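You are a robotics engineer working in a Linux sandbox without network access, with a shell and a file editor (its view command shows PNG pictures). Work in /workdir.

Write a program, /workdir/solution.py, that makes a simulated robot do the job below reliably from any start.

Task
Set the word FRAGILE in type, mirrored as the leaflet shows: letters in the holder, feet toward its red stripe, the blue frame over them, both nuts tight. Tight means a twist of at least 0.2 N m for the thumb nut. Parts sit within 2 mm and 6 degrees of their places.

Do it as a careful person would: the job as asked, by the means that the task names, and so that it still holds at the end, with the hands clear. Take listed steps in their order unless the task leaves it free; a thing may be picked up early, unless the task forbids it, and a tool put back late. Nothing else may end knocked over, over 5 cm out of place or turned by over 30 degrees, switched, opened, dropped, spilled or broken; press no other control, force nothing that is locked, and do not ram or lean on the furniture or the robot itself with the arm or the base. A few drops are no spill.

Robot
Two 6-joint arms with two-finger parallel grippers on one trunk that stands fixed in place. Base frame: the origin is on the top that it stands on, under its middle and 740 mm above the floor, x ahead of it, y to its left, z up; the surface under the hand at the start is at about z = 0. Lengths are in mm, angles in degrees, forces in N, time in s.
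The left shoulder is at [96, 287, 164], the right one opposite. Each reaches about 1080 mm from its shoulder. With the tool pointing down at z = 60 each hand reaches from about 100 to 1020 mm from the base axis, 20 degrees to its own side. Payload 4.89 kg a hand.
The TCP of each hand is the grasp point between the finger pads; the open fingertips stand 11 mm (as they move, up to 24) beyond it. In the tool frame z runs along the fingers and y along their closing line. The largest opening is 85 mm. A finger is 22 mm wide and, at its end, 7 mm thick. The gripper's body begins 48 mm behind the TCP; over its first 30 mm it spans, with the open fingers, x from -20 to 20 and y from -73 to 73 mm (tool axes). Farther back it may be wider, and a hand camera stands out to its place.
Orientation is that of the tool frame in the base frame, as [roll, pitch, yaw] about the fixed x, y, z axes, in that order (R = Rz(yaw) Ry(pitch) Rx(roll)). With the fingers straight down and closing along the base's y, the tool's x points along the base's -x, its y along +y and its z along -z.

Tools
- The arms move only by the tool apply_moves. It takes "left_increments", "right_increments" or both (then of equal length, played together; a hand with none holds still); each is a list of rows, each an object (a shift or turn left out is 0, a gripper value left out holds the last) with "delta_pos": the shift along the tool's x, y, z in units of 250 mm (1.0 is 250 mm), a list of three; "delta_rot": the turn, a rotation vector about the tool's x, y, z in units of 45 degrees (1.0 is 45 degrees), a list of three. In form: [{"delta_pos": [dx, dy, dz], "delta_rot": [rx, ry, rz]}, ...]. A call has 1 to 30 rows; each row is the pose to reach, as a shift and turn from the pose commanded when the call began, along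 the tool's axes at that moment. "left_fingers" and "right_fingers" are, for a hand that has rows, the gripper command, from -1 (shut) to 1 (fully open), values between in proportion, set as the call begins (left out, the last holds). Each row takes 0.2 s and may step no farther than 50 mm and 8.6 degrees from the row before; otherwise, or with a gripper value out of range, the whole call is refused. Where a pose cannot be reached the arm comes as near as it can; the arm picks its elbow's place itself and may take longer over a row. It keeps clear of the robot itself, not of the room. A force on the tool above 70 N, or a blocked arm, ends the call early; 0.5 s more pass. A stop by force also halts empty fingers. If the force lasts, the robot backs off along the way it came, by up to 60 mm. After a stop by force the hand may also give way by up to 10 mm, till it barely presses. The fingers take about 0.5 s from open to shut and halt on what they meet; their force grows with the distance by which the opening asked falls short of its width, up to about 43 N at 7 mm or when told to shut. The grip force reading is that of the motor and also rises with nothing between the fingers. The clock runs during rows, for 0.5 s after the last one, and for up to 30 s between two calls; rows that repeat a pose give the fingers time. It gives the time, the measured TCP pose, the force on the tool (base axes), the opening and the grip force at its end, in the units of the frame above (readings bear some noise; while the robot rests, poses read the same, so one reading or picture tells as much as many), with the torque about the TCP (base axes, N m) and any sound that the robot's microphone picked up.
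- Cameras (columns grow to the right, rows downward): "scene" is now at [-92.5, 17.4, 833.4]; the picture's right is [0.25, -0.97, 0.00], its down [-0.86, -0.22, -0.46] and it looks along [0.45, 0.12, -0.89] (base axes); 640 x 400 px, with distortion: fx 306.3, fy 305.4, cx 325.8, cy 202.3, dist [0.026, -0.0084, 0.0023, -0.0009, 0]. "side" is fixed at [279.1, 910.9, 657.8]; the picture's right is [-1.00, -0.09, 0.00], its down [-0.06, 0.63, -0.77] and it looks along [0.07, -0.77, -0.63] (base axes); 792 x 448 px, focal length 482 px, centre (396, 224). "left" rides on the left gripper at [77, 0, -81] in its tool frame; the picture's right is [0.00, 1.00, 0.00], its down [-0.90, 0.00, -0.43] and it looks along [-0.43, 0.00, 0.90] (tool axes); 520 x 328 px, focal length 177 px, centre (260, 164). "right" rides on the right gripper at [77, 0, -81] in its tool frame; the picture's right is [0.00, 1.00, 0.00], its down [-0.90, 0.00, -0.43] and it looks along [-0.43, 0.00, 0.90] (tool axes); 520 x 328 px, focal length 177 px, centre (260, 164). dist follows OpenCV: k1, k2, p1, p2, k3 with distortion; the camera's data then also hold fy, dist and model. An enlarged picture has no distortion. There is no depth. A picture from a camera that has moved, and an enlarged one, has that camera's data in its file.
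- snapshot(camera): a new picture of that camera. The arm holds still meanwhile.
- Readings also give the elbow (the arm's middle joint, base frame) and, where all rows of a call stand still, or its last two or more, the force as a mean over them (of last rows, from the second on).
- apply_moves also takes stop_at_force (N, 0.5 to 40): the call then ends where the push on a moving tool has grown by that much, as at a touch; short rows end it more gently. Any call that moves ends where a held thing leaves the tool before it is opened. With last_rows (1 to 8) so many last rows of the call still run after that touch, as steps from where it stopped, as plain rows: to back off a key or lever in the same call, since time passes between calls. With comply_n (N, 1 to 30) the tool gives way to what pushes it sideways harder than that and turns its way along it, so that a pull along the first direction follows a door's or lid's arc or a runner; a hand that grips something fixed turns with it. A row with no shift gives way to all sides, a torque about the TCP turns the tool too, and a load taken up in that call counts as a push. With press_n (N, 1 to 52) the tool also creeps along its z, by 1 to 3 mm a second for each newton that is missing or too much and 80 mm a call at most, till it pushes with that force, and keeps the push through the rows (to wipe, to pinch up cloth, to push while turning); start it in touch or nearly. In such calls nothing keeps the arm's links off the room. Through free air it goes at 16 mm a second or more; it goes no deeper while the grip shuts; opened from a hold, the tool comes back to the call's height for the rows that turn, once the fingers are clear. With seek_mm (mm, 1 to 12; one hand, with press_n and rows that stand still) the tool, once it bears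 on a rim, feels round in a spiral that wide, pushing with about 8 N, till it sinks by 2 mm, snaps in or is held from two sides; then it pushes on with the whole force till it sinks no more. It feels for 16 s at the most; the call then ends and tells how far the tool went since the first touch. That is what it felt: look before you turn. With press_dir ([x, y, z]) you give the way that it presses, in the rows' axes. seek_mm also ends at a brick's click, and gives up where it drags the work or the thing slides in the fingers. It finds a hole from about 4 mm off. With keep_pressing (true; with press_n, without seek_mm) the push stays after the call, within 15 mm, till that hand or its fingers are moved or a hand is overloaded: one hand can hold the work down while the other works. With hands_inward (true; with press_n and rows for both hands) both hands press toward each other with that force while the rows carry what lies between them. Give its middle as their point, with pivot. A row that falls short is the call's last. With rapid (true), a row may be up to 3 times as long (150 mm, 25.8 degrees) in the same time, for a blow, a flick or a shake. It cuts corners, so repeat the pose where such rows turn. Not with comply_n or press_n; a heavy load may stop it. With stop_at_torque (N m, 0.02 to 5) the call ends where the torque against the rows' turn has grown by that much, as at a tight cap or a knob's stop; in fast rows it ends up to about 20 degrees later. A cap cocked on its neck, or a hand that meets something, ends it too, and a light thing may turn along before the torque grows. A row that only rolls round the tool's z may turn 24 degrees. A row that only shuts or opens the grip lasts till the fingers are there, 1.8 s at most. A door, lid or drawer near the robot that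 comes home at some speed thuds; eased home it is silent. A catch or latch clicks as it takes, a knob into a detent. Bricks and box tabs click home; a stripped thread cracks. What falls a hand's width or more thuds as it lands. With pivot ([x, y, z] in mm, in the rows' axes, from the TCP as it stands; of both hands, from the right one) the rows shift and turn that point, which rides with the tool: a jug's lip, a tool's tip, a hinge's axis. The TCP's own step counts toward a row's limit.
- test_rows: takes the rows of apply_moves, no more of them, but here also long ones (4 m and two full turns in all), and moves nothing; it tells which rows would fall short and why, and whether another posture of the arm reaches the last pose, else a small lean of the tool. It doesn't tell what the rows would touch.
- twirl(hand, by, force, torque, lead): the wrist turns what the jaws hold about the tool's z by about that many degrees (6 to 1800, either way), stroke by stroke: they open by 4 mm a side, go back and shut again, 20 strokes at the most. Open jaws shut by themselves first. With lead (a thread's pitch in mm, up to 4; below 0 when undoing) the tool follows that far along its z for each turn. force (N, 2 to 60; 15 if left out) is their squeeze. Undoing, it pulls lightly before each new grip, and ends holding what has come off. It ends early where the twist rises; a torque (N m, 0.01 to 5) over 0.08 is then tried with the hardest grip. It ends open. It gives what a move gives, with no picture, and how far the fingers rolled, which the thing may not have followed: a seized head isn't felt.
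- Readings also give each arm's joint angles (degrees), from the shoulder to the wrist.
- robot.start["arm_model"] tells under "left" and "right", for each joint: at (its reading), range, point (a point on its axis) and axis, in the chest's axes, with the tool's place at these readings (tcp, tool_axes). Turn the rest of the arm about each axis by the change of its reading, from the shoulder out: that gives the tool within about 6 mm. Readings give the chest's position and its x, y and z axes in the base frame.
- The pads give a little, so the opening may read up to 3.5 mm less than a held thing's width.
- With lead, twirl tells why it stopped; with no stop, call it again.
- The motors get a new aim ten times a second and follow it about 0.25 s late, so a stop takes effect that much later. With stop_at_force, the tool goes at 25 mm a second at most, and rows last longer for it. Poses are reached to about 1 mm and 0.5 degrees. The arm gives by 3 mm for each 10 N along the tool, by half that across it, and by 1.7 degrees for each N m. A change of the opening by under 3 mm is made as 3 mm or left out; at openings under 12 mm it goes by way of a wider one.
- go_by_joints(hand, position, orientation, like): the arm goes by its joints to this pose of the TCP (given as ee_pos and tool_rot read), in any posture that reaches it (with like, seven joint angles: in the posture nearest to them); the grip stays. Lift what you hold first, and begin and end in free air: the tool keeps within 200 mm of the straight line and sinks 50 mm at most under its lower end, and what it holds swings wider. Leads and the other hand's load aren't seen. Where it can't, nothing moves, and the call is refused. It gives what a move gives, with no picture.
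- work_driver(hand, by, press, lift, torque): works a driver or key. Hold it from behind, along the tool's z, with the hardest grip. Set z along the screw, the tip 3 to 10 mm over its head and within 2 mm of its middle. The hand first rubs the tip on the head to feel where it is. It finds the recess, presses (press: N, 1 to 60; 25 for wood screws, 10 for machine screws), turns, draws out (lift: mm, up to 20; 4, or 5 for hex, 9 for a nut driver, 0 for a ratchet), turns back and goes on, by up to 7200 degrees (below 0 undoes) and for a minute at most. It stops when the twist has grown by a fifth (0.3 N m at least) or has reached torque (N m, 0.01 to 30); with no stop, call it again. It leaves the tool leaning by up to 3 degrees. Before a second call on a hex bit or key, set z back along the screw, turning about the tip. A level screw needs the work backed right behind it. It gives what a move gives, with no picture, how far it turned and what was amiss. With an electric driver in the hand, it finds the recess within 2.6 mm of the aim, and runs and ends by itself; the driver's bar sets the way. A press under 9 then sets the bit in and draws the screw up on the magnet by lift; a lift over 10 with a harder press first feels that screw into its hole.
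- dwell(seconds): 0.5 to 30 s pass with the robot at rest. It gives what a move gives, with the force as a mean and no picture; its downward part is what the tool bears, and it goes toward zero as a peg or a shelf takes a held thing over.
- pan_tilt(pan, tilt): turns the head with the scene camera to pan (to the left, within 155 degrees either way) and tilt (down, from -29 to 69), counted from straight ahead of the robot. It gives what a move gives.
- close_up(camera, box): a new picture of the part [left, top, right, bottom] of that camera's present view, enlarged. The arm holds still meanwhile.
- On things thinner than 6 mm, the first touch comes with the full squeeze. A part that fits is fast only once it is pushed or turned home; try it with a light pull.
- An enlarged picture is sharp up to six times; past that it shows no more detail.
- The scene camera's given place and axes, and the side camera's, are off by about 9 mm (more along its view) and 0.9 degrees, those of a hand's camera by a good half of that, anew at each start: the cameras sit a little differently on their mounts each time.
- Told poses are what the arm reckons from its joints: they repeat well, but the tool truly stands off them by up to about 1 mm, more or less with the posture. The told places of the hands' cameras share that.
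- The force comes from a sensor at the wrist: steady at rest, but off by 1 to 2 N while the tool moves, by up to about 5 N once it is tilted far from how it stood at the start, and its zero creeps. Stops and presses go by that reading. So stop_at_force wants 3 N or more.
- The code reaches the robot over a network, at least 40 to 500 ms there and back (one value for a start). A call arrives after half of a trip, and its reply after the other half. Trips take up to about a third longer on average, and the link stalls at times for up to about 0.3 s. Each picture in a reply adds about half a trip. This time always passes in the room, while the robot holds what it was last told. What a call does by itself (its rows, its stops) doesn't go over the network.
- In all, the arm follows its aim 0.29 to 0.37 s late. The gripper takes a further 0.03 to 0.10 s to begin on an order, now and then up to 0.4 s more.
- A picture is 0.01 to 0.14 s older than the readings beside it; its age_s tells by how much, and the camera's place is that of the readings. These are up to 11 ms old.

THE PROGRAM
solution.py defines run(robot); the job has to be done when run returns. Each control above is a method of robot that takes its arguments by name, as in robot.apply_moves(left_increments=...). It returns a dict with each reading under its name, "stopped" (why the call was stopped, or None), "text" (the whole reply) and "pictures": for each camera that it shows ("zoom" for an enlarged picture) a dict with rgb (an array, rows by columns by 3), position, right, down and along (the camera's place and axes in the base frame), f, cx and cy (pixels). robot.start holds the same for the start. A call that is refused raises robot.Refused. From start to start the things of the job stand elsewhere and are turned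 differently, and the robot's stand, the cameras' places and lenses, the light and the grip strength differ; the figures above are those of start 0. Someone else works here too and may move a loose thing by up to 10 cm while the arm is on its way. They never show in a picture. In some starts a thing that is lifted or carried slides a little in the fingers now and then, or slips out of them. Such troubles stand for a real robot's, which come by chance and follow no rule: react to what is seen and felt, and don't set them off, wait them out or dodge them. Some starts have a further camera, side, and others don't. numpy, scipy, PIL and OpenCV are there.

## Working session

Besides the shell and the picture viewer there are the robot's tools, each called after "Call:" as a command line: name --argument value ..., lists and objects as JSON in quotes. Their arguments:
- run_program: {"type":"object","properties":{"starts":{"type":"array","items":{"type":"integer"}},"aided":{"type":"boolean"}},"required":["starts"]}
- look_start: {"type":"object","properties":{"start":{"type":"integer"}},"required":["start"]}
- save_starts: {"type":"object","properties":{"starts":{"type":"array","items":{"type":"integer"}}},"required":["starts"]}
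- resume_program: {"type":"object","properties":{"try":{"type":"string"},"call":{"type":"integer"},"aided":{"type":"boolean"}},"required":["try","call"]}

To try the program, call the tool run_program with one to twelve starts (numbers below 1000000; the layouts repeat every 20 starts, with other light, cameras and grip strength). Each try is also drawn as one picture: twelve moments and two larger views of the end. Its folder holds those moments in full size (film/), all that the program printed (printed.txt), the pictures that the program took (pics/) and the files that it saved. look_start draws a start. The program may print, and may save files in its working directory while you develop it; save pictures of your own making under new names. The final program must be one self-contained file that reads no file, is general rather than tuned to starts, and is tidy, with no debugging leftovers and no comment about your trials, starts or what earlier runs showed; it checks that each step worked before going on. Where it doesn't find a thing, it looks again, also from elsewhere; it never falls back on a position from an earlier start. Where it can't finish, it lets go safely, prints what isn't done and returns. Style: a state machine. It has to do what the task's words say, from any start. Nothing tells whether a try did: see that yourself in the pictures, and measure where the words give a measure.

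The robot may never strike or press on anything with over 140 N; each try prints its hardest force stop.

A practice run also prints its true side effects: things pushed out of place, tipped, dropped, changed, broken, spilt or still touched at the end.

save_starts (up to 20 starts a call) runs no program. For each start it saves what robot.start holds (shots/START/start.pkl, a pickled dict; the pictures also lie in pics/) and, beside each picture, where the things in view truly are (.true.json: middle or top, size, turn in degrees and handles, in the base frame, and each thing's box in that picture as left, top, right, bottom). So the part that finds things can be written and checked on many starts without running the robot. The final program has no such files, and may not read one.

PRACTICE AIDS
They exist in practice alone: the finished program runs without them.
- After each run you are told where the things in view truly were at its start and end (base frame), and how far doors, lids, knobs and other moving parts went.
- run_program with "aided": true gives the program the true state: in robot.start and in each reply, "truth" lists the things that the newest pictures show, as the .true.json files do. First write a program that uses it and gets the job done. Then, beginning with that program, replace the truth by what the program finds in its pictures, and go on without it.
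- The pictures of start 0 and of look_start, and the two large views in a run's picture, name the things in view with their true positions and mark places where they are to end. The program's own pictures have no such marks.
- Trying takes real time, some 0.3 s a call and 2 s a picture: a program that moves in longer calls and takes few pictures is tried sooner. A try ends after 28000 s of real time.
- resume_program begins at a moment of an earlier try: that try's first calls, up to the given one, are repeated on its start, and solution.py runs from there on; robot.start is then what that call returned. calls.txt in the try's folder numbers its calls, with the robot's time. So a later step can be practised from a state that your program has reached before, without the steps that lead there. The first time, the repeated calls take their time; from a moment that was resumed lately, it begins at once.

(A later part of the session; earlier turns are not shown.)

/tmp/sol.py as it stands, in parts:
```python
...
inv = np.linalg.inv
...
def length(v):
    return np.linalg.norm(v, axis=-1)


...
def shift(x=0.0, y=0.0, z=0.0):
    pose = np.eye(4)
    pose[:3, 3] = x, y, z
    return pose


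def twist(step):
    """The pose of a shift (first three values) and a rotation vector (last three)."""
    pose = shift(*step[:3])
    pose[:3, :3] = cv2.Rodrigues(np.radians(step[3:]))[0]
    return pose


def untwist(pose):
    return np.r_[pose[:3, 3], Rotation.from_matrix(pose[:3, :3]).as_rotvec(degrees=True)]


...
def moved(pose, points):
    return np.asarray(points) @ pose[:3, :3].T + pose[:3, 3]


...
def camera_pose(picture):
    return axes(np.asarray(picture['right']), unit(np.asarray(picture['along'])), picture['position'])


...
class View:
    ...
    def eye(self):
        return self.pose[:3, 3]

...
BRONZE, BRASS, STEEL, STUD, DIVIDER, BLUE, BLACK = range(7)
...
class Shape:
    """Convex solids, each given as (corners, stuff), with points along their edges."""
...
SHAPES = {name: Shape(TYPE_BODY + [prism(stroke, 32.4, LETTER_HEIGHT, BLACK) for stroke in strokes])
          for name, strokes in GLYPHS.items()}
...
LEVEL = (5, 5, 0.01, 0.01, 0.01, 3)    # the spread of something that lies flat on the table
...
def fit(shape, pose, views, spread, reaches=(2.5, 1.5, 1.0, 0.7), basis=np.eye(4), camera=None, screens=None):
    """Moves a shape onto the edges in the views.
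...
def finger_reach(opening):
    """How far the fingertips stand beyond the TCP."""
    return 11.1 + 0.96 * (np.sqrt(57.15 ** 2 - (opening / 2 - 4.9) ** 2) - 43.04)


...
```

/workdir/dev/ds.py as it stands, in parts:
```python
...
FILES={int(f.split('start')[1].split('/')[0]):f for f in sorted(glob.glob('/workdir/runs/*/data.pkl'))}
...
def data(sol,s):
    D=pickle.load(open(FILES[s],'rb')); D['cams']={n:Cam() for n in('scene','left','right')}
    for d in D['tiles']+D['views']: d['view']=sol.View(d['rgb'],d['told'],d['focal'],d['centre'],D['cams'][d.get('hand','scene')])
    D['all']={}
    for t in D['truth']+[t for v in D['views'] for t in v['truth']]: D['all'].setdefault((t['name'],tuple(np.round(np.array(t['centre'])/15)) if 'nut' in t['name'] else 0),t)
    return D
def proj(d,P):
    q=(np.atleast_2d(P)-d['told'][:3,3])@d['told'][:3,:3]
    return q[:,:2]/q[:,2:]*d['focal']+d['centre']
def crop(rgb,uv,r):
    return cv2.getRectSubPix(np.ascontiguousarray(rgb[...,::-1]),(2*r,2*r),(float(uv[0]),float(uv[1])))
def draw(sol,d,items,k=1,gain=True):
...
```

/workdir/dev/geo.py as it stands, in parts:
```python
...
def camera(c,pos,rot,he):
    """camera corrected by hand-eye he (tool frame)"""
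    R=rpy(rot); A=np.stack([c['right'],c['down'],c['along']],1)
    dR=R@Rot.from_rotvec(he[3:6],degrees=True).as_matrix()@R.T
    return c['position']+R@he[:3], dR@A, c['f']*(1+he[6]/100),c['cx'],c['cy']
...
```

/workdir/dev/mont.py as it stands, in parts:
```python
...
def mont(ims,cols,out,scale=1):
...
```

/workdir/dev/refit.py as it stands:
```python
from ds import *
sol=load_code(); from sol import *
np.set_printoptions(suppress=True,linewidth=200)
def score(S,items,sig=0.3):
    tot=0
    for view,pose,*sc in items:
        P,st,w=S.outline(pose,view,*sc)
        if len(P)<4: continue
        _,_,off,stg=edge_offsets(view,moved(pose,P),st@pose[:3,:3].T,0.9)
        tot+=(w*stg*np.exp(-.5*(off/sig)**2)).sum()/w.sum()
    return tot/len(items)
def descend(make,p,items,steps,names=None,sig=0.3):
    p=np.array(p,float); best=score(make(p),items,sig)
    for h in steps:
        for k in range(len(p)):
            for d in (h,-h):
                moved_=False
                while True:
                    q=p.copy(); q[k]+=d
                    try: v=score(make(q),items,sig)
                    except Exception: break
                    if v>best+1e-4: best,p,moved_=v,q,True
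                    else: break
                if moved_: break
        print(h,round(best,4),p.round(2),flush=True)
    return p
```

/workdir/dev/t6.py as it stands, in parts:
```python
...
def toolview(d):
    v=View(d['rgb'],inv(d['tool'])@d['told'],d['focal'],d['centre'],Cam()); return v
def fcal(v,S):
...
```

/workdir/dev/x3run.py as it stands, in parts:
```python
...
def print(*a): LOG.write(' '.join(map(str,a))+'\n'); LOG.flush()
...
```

View /tmp/v/a.png

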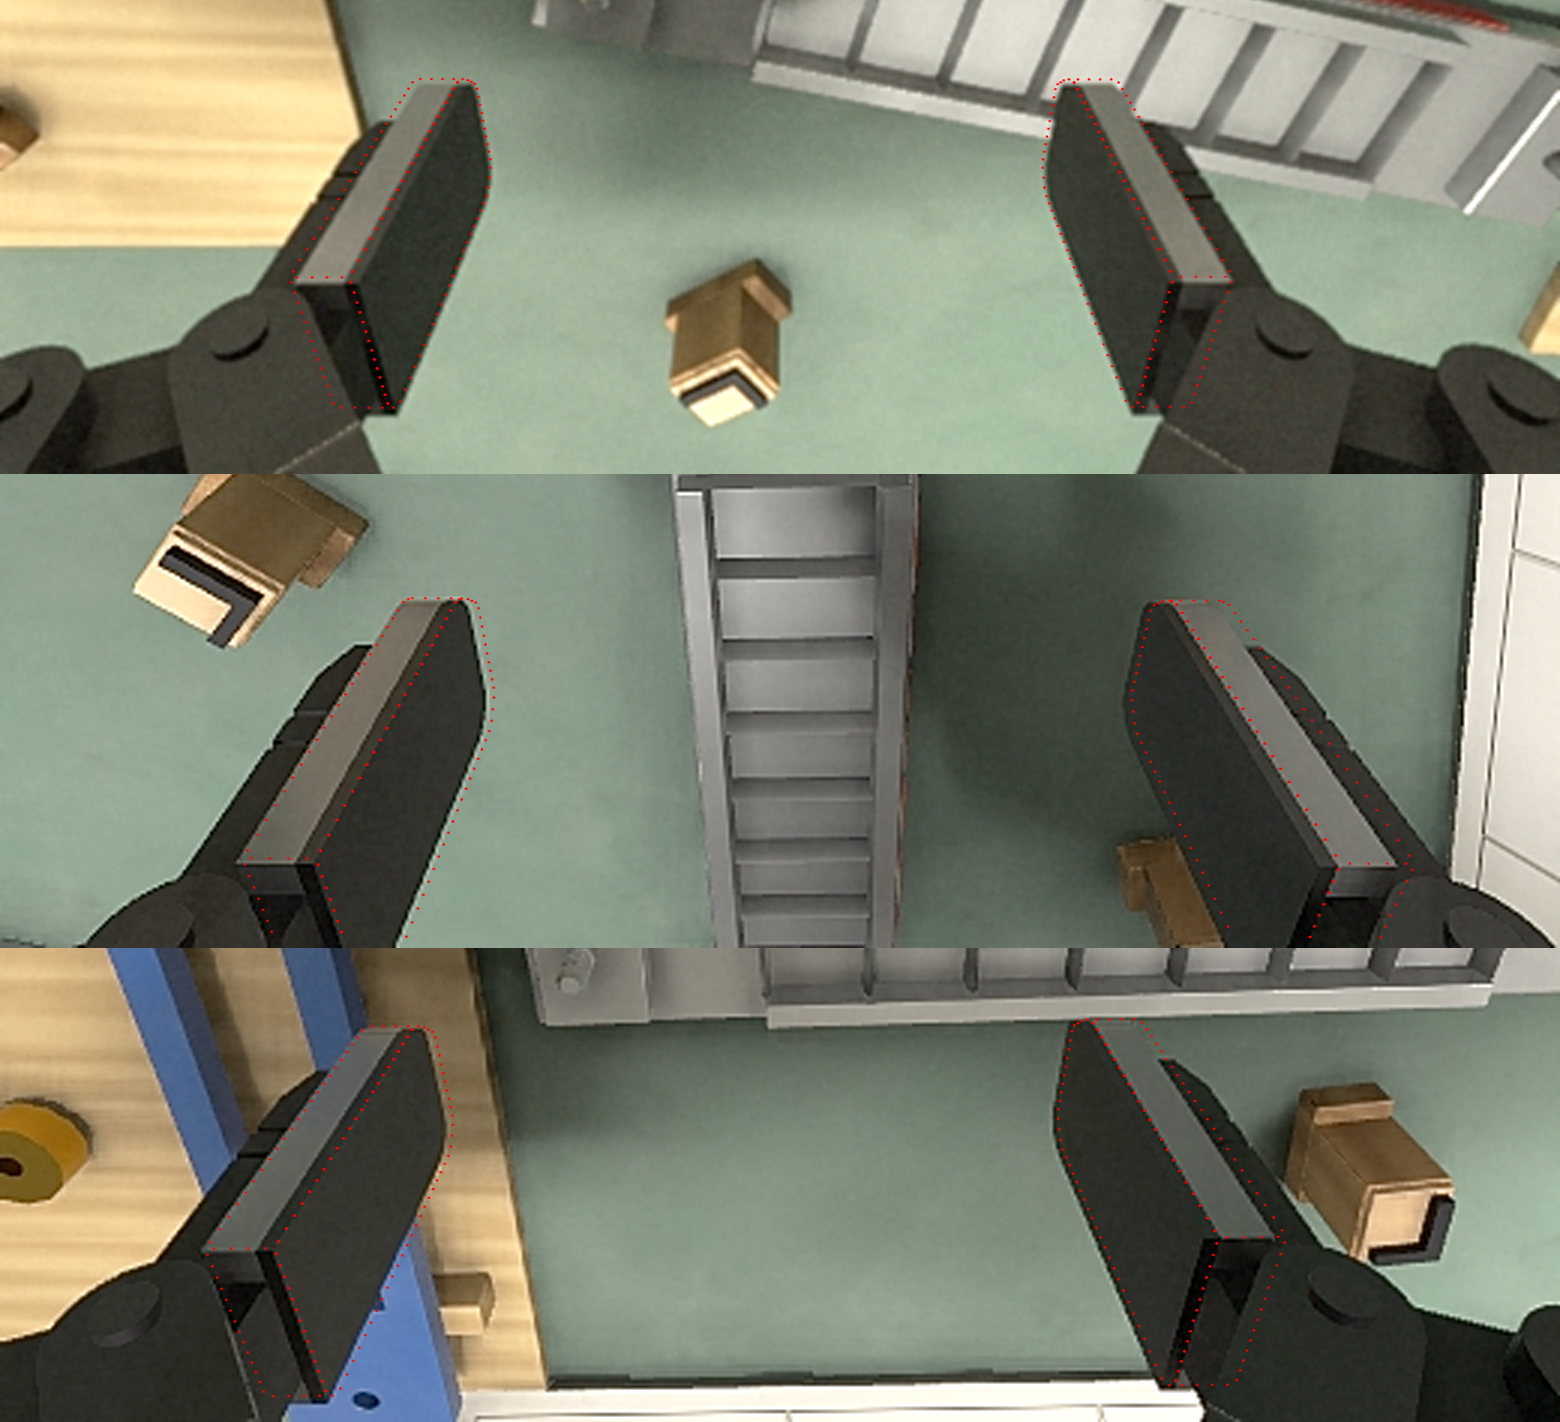

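```bash
cd /workdir/dev; cat > t8.py <<'E'
from refit import *
from t6 import toolview,fcal
CAL=pickle.load(open('data/cal.pkl','rb'))
def pads(p,opening=85.):
    hw,sil,th,ln,dz,dy,r,rz=p
    tip=finger_reach(opening)+dz; out=[]
    prof=[(s*x,z) for s in(-1,1) for x,z in((hw,tip-ln),(hw,tip-rz),(hw-r,tip))]
    for s in(-1,1):
        for a,b,st in((0,sil,BLACK),(sil,th,STEEL)):
            out.append((np.array([(x,s*(opening/2+dy+y),z) for x,z in prof for y in(a,b)]),st))
    return Shape(out,1.5)
items=[];ds_=[];ref=[]
for s in list(FILES)[1:]:
    D=data(sol,s)
    for n in('left','right'):
        V=[d for d in D['views'] if d['tag']=='holder' and d['hand']==n]
        if len(V)<4: continue
        for d in V:
            d['view']=v=toolview(d); v.camera.error=CAL[s][n]; items.append((v,np.eye(4))); ds_.append(d); ref.append(untwist(CAL[s][n]))
p=[10.6,1.,7.3,37.1,0,0,3.2,2.9]
for it in range(3):
    S=pads(p); E=[];sh=[]
    for v,_ in items:
        sh.append(fit(S,np.eye(4),[v],[1e-3]*6,(1.5,1,.7,.5),camera=v.camera).share); E.append(untwist(v.camera.error))
    E=np.array(E); dE=E-ref
    print('share',np.mean(sh).round(2),'bias',dE.mean(0).round(2),'sd',dE.std(0).round(2),'within',E.reshape(-1,4,6).std(1).mean(0).round(2))
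    p=descend(pads,p,items[::3],(.2,.1),sig=.25)
mont([draw(sol,d,[(pads(p),np.eye(4))],3)[510:] for d in ds_[12:24:4]],1,'/tmp/v/a.png')
E
rm /tmp/v/a.png; time python3 t8.py
```

```text
share 0.7 bias [ 0.12  0.17  0.22 -0.05 -0.05  0.01] sd [1.44 0.66 0.46 0.26 0.65 0.28] within [1.2  0.37 0.35 0.08 0.55 0.22]
0.2 0.5672 [10.6  1.   7.3 37.1  0.   0.   3.   3.1]
0.1 0.5675 [10.6  1.   7.3 37.1  0.   0.   3.1  3.1]
share 0.7 bias [ 0.2   0.15  0.26 -0.09 -0.08  0.02] sd [1.43 0.67 0.5  0.26 0.64 0.26] within [1.14 0.38 0.39 0.08 0.52 0.2 ]
0.2 0.5725 [10.6  1.   7.3 37.1  0.   0.   3.1  3.1]
0.1 0.5732 [10.6  1.   7.3 37.1  0.   0.   3.1  3.2]
share 0.7 bias [ 0.2   0.14  0.27 -0.11 -0.08  0.02] sd [1.42 0.68 0.51 0.26 0.63 0.25] within [1.12 0.39 0.39 0.08 0.51 0.19]
0.2 0.5727 [10.6  1.   7.3 37.1  0.   0.   2.9  3.2]
0.1 0.573 [10.6  1.   7.3 37.1  0.   0.   2.9  3.3]
real	0m9.745s
user	0m9.577s
sys	0m0.368s
```

View /tmp/v/a.png

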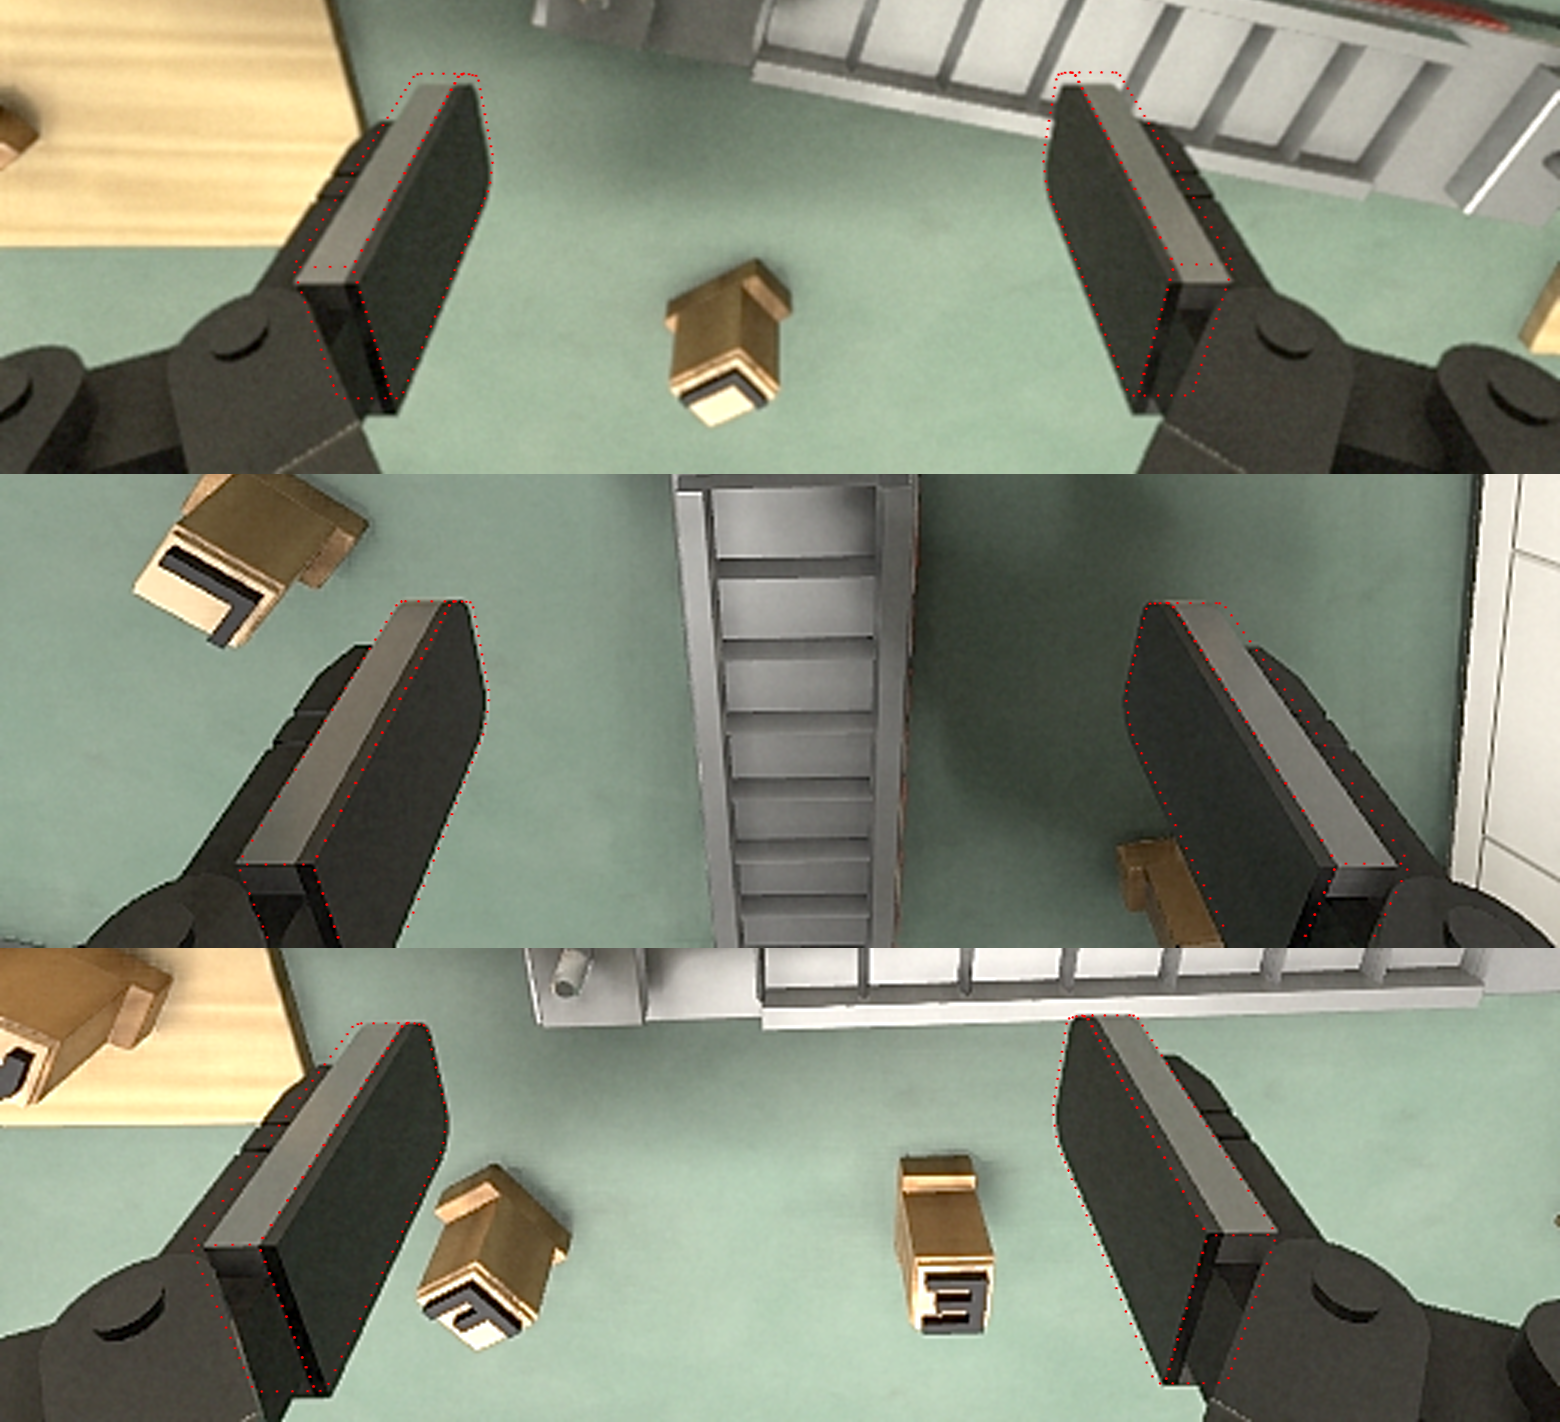

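```bash
cd /workdir/dev; python3 - <<'E'
from refit import *
D=data(sol,100)
for d in D['views'][:14]:
    print(d['tag'],untwist(inv(d['tool'])@d['told']).round(2),round(d['focal'],2),np.round(d['centre'],2),d['rgb'].shape)
for d in D['tiles'][:4]:
    print(untwist(d['told']).round(2),round(d['focal'],2),np.round(d['centre'],2),d['rgb'].shape)
E
cat /workdir/start0/pics/000_left.json; ls /workdir/runs/016_start100/pics | head -40; cat /workdir/runs/016_start100/pics/030*.json
```

```text
holder [ 76.53  -0.29 -82.   -20.19 -20.03  88.34] 283.1 [260.2 140.5] (328, 520, 3)
holder [ 76.36  -0.29 -81.53 -19.99 -20.09  88.34] 283.1 [259.8 141. ] (328, 520, 3)
holder [ 76.97  -0.75 -82.33 -19.83 -19.97  88.46] 283.1 [260.6 140.5] (328, 520, 3)
holder [ 77.51   0.46 -82.37 -19.96 -19.91  88.42] 283.1 [259.7 141. ] (328, 520, 3)
letter l type [ 77.86   0.44 -81.69 -20.18 -20.02  88.42] 424.5 [259.4 238.7] (328, 520, 3)
letter f type [ 76.96   0.71 -82.37 -20.11 -19.86  88.41] 424.5 [257.7 243.8] (328, 520, 3)
letter p type [ 77.12   0.14 -81.87 -20.23 -20.    88.36] 424.5 [260.2 241.9] (328, 520, 3)
letter r type [ 77.78   0.15 -82.3  -19.88 -20.    88.43] 424.7 [261.2 243.2] (328, 520, 3)
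letter a type [ 78.03  -0.   -81.99 -19.94 -20.01  88.33] 424.5 [258.8 243.1] (328, 520, 3)
letter i type [ 77.64  -0.55 -81.67 -19.98 -19.71  88.4 ] 424.5 [260.8 241.7] (328, 520, 3)
letter t type [ 77.48  -0.18 -82.04 -19.86 -19.89  88.51] 424.5 [260.6 242.1] (328, 520, 3)
letter g type [ 78.04  -0.15 -82.04 -19.97 -19.92  88.41] 424.5 [259.5 242.8] (328, 520, 3)
holder [ 76.66  -1.11 -81.4  -19.95 -20.09  88.33] 283.1 [261.1 141. ] (328, 520, 3)
holder [ 78.1   -0.46 -81.44 -20.04 -19.88  88.28] 283.1 [259.2 141.6] (328, 520, 3)
[ -89.2    -0.    832.9  -111.63  111.74  -27.77] 1589.7 [1278.9  398.7] (397, 640, 3)
[ -89.2    -0.    832.9  -111.63  111.74  -27.77] 1584.8 [861.2 398.3] (397, 640, 3)
[ -89.2    -0.    832.9  -111.63  111.74  -27.77] 1583.2 [441.8 398.3] (397, 640, 3)
[ -89.2    -0.    832.9  -111.63  111.74  -27.77] 1583.2 [ 21.4 398.3] (397, 640, 3)
{"position": [555.7, 436.9, 365.5], "right": [-0.0001, 1.0, 0.0003], "down": [0.9023, -0.0001, 0.4311], "along": [0.4311, 0.0003, -0.9023], "f": 176.9, "cx": 260.0, "cy": 164.0, "age_s": 0.033}000_left.json
000_left.png
000_right.json
000_right.png
000_scene.json
000_scene.png
000_side.json
000_side.png
001_left.json
001_left.png
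002_right.json
002_right.png
007_scene.json
007_scene.png
008_scene.json
008_scene.png
009_zoom.json
009_zoom.png
010_zoom.json
010_zoom.png
011_zoom.json
011_zoom.png
012_zoom.json
012_zoom.png
013_zoom.json
013_zoom.png
014_zoom.json
014_zoom.png
015_zoom.json
015_zoom.png
016_zoom.json
016_zoom.png
017_zoom.json
017_zoom.png
018_zoom.json
018_zoom.png
019_zoom.json
019_zoom.png
020_zoom.json
020_zoom.pngcat: '/workdir/runs/016_start100/pics/030*.json': No such file or directory
```

```bash
cd /workdir/dev; python3 - <<'E'
from refit import *
for s in (0,1,2,3,21):
    S=pickle.load(open(f'/workdir/shots/{s}/start.pkl','rb'))
    for n in('left','right'):
        T=shift(*S[n+'_ee_pos']); T[:3,:3]=Rotation.from_euler('xyz',S[n+'_tool_rot'],degrees=True).as_matrix()
        p=S['pictures'][n]; print(s,n,untwist(inv(T)@camera_pose(p)).round(2),p['f'],p['cx'],p['cy'],p['rgb'].shape)
print(S.keys(), p.keys())
E
grep -n "close_up\|snapshot" /workdir/runs/016_start100/calls.txt | head -3; head -30 /workdir/runs/016_start100/calls.txt | cut -c1-220
```

```text
0 left [ 76.5   -0.24 -82.   -20.12 -19.94  88.39] 176.9 260.0 164.0 (328, 520, 3)
0 right [ 76.46  -0.4  -81.13 -20.12 -19.99  88.34] 176.9 260.0 164.0 (328, 520, 3)
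1 left [ 76.24   0.2  -81.87 -20.01 -20.01  88.4 ] 176.9 260.0 164.0 (328, 520, 3)
1 right [ 76.46  -0.6  -81.73 -19.98 -19.94  88.41] 176.9 260.0 164.0 (328, 520, 3)
2 left [ 77.06   0.51 -82.03 -19.99 -20.08  88.21] 176.9 260.0 164.0 (328, 520, 3)
2 right [ 76.5    0.5  -81.4  -20.01 -20.06  88.24] 176.9 260.0 164.0 (328, 520, 3)
3 left [ 76.66  -0.17 -82.13 -19.99 -19.89  88.4 ] 176.9 260.0 164.0 (328, 520, 3)
3 right [ 76.2   -0.4  -81.3  -20.04 -19.91  88.39] 176.9 260.0 164.0 (328, 520, 3)
21 left [ 76.8   -0.67 -82.2  -19.91 -20.02  88.36] 176.9 260.0 164.0 (328, 520, 3)
21 right [ 77.1   -0.4  -81.4  -19.93 -20.06  88.39] 176.9 260.0 164.0 (328, 520, 3)
dict_keys(['stopped', 'text', 'time_s', 'left_ee_pos', 'left_tool_rot', 'left_wrist_force', 'left_moment', 'left_width', 'left_gripper_force', 'left_joint angles', 'left_elbow', 'right_ee_pos', 'right_tool_rot', 'right_wrist_force', 'right_moment', 'right_width', 'right_gripper_force', 'right_joint angles', 'right_elbow', 'chest position', 'chest axes', 'head pan, tilt', 'pictures', 'arm_model']) dict_keys(['position', 'right', 'down', 'along', 'f', 'cx', 'cy', 'age_s', 'rgb'])
1:1 0.1 s snapshot
2:2 0.2 s snapshot
6:6 9.5 s snapshot
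1 0.1 s snapshot
2 0.2 s snapshot
3 5.0 s apply_moves
4 8.1 s apply_moves
5 9.4 s pan_tilt
6 9.5 s snapshot
7 9.7 s snapshot
8 9.9 s close_up
9 10.0 s close_up
10 10.2 s close_up
11 10.4 s close_up
12 10.5 s close_up
13 10.7 s close_up
14 10.9 s close_up
15 11.1 s close_up
16 11.3 s close_up
17 11.4 s close_up
18 11.6 s close_up
19 11.8 s close_up
20 11.9 s close_up
21 12.1 s close_up
22 12.3 s close_up
23 12.5 s close_up
24 12.6 s close_up
25 12.8 s close_up
26 13.0 s close_up
27 13.1 s close_up
28 14.1 s test_rows
29 18.8 s apply_moves
30 23.5 s apply_moves
```

```bash
cd /workdir/dev; cat > t9.py <<'E'
from refit import *
CAL=pickle.load(open('data/cal.pkl','rb'))
M=[];R=[]
DD={s:data(sol,s) for s in list(FILES)[1:]}
for s,D in DD.items():
    for d in D['views']: M.append(untwist(inv(d['tool'])@d['told']))
M=np.array(M); print(M.mean(0).round(2),M.std(0).round(2)); mount=twist(M.mean(0))
for mode in ('told','tool','mean'):
    sh=[];res=[]
    for s,D in DD.items():
        for n in('left','right'):
            V=[d for d in D['views'] if d['tag']=='holder' and d['hand']==n]
            if len(V)<4: continue
            cam=D['cams'][n]; cam.error=CAL[s][n]
            for d in V: d['view'].told={'told':d['told'],'tool':d['tool']@mount,'mean':d['told']@twist(.5*untwist(inv(d['told'])@d['tool']@mount))}[mode]
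            vs=[d['view'] for d in V]
            f=fit(SHAPES['holder'],CAL[s]['H'+n],vs,LEVEL,(2,1.5,1,1,.7,.7),camera=cam); sh.append(f.share)
            for d in V:
                g=fit(SHAPES['holder'],f.pose,[d['view']],(3,3,3,.01,.01,2),(1.5,1,.7,.7))
                p=moved(inv(f.pose),d['target']); res.append(moved(inv(f.pose)@g.pose,p)-p)
    print(mode,np.mean(sh).round(3),np.std(res,0).round(2))
E
python3 t9.py
```

```text
[ 77.08   0.01 -81.61 -19.99 -19.99  88.37] [0.96 0.56 0.58 0.12 0.1  0.08]
told 0.719 [0.25 0.13 0.26]
tool 0.703 [0.27 0.15 0.24]
mean 0.721 [0.23 0.11 0.2 ]
```

```bash
cd /workdir/dev; python3 - <<'E'
s=open('t6.py').read()
s=s.replace("inv(d['tool'])@d['told'],d['focal']","twist(np.array([77.08,0,-81.61,-19.99,-19.99,88.37])),d['focal']")
open('t6.py','w').write(s)
E
rm /tmp/v/a.png; python3 t8.py
```

```text
share 0.69 bias [ 0.19  0.3   0.36 -0.05 -0.06  0.05] sd [1.44 0.86 0.56 0.24 0.54 0.27] within [0.48 0.19 0.28 0.07 0.19 0.09]
0.2 0.5681 [10.6  1.   7.3 37.1  0.   0.   3.   3.1]
0.1 0.5687 [10.6  1.   7.3 37.1  0.   0.   3.1  3.2]
share 0.7 bias [ 0.17  0.26  0.38 -0.09 -0.06  0.02] sd [1.41 0.97 0.61 0.24 0.52 0.2 ] within [0.51 0.21 0.32 0.07 0.19 0.09]
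0.2 0.58 [10.6  1.   7.3 37.1  0.   0.   2.9  3.4]
0.1 0.5803 [10.6  1.   7.3 37.1  0.   0.   2.9  3.3]
share 0.7 bias [ 0.17  0.26  0.4  -0.1  -0.06  0.01] sd [1.4  0.96 0.61 0.24 0.52 0.19] within [0.53 0.21 0.33 0.06 0.2  0.08]
0.2 0.5807 [10.6  1.   7.3 37.1  0.   0.   2.9  3.3]
0.1 0.5815 [10.6  1.   7.3 37.1  0.   0.   2.8  3.4]
```

View /tmp/v/a.png

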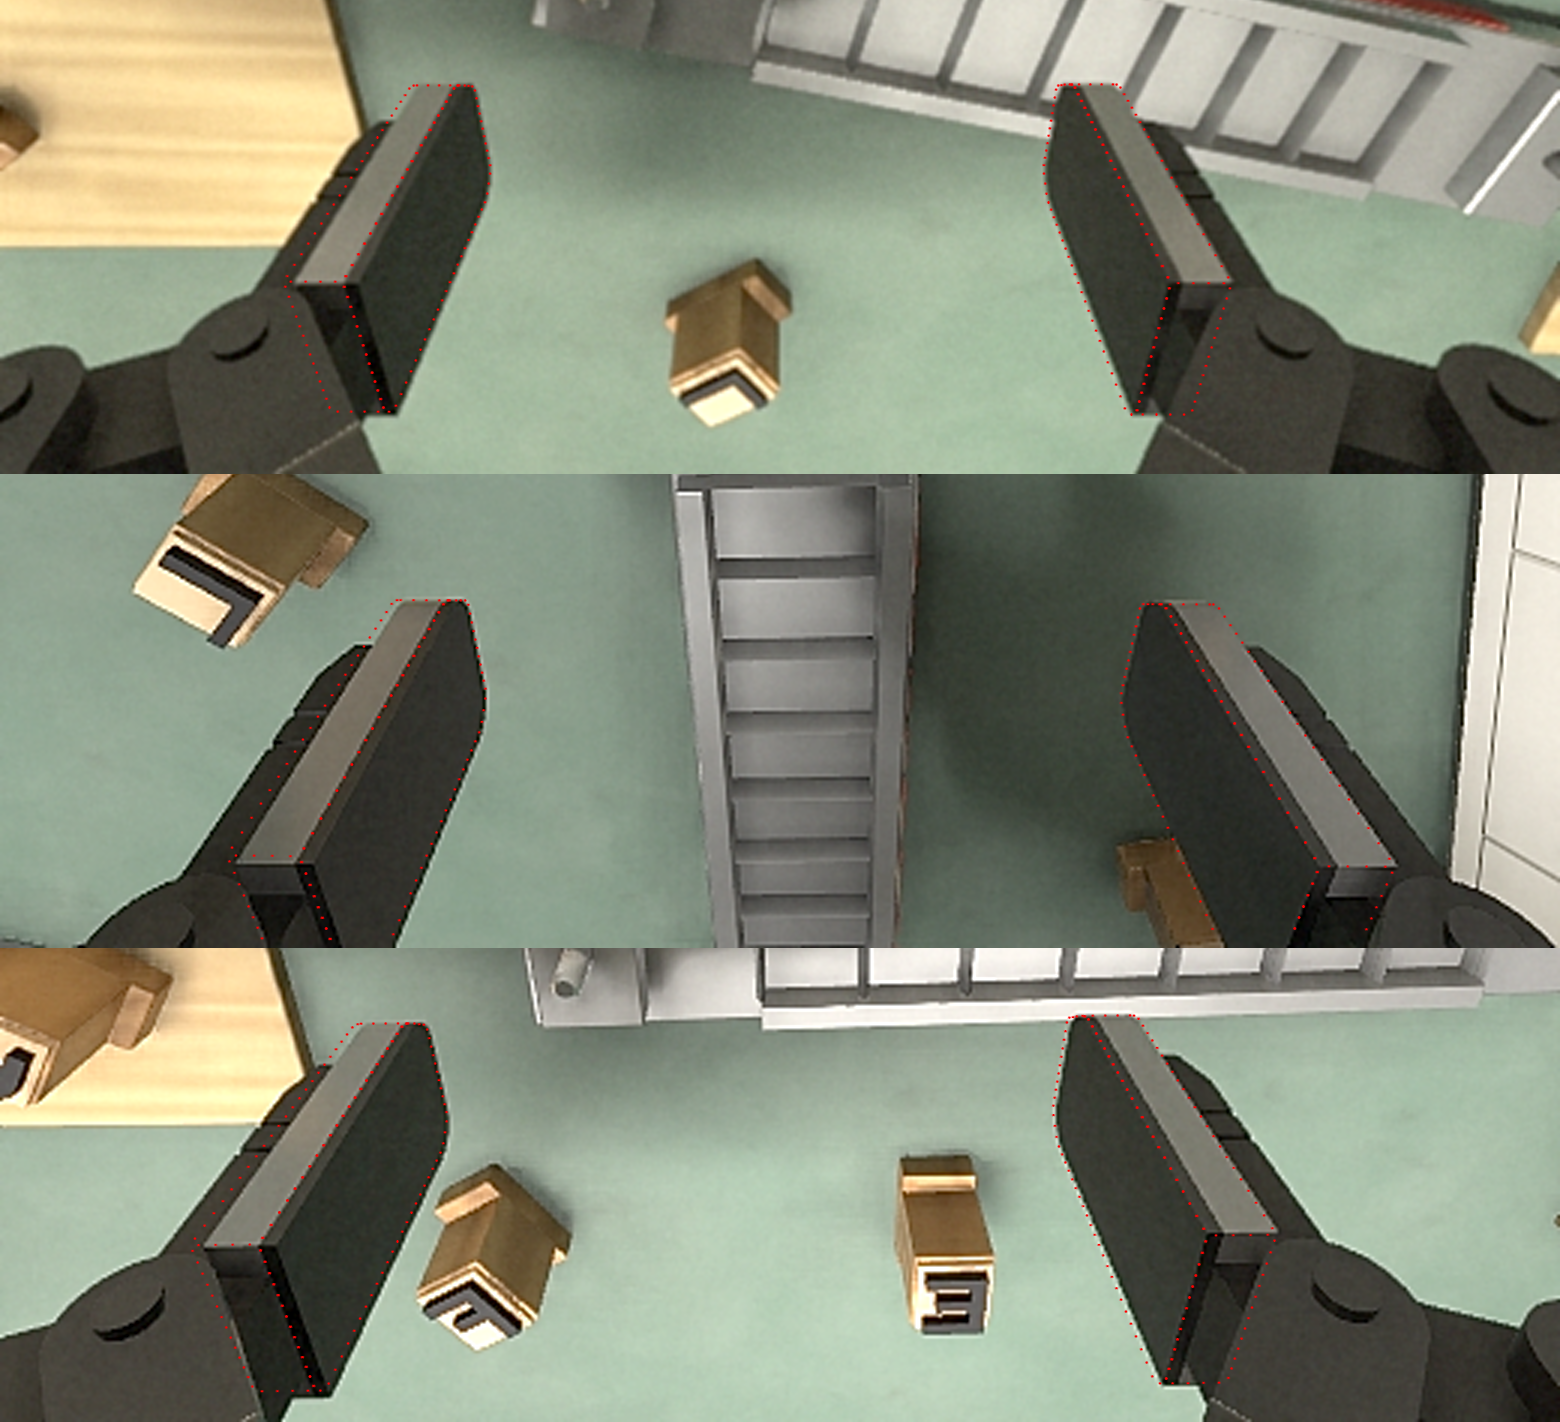

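```bash
cd /workdir/dev; sed -i 's/^p=\[10.6.*/p=[float(a) for a in sys.argv[1:]]/' t8.py; rm /tmp/v/a.png; python3 t8.py 11 1.2 6.6 37.5 0 0 2 2 | tail -3;  python3 t8.py 10.8 1.2 6.6 37.2 0 0.2 2 2 | tail -3
```

```text
share 0.91 bias [ 0.07  0.31  0.3  -0.02 -0.04 -0.  ] sd [0.43 0.83 0.48 0.15 0.14 0.15] within [0.08 0.05 0.06 0.02 0.03 0.05]
0.2 0.8778 [11.1  1.2  6.3 37.5  0.   0.   3.1  3.8]
0.1 0.8778 [11.1  1.2  6.3 37.5  0.   0.   3.1  3.8]
share 0.9 bias [ 0.06  0.01  0.18 -0.03 -0.03  0.  ] sd [0.46 0.84 0.44 0.15 0.15 0.14] within [0.06 0.07 0.07 0.02 0.02 0.04]
0.2 0.857 [11.1  1.2  6.3 37.2  0.   0.2  2.4  3.7]
0.1 0.857 [11.1  1.2  6.3 37.2  0.   0.2  2.4  3.7]
```

View /tmp/v/a.png

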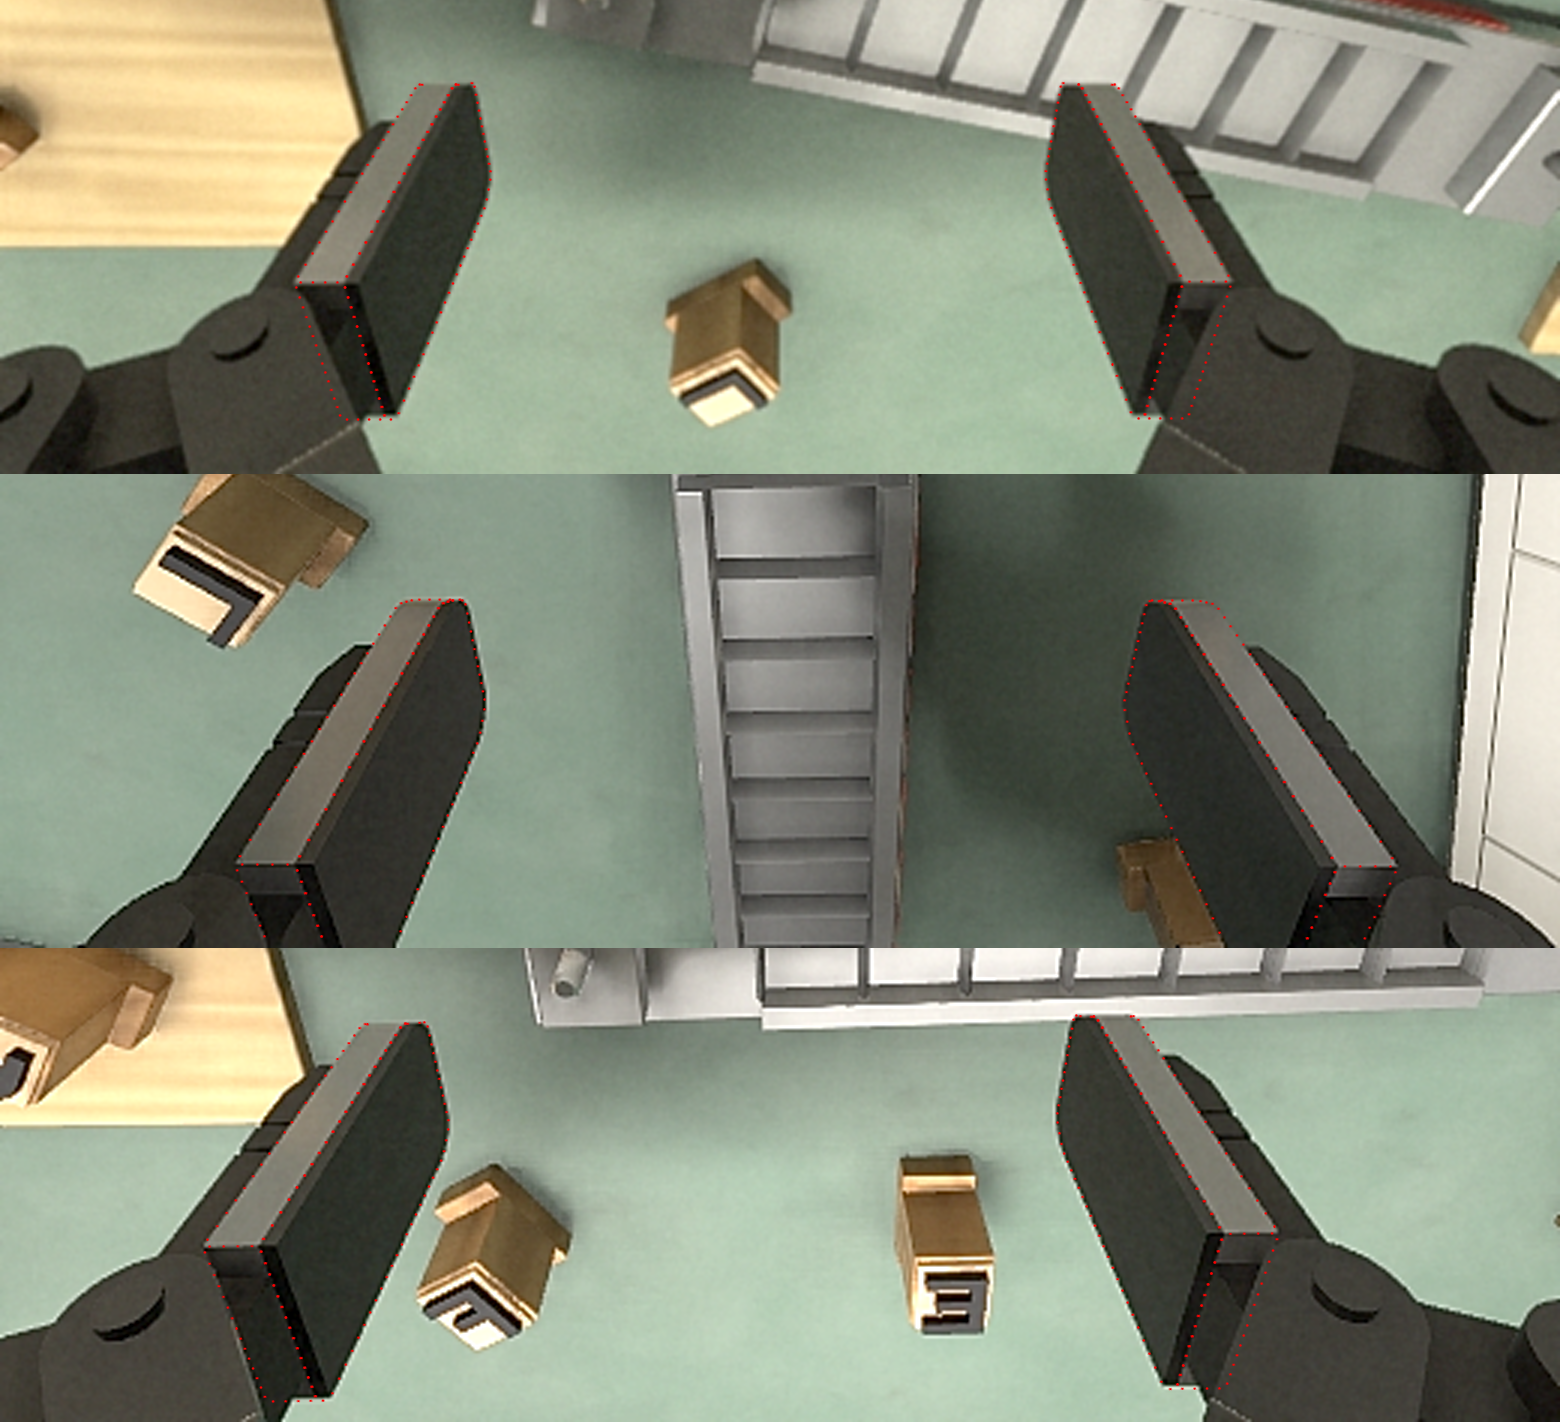

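```bash
cd /workdir/dev
cat > t5.py <<'E'
from refit import *
ims=[];ims2=[]
for s in FILES:
    D=data(sol,s); L=[]
    for d in D['views']:
        if d['tag'].startswith(('letter','thumb')):
            t=min(d['truth'],key=lambda t:length(np.array(t['centre'])-d['target']))
            if t['tilt']>5 or (s+len(L))%4==0:
                c=crop(d['rgb'],proj(d,d['target'])[0],78); cv2.putText(c,f"{s} {t['name'][7]} {t['tilt']}",(2,12),0,.45,(255,255,255)); ims.append(c)
            L.append(1)
print(len(ims)); mont(ims[:90],10,'/tmp/v/a.png')
E
rm /tmp/v/a.png; python3 t5.py
```

```text
68
```

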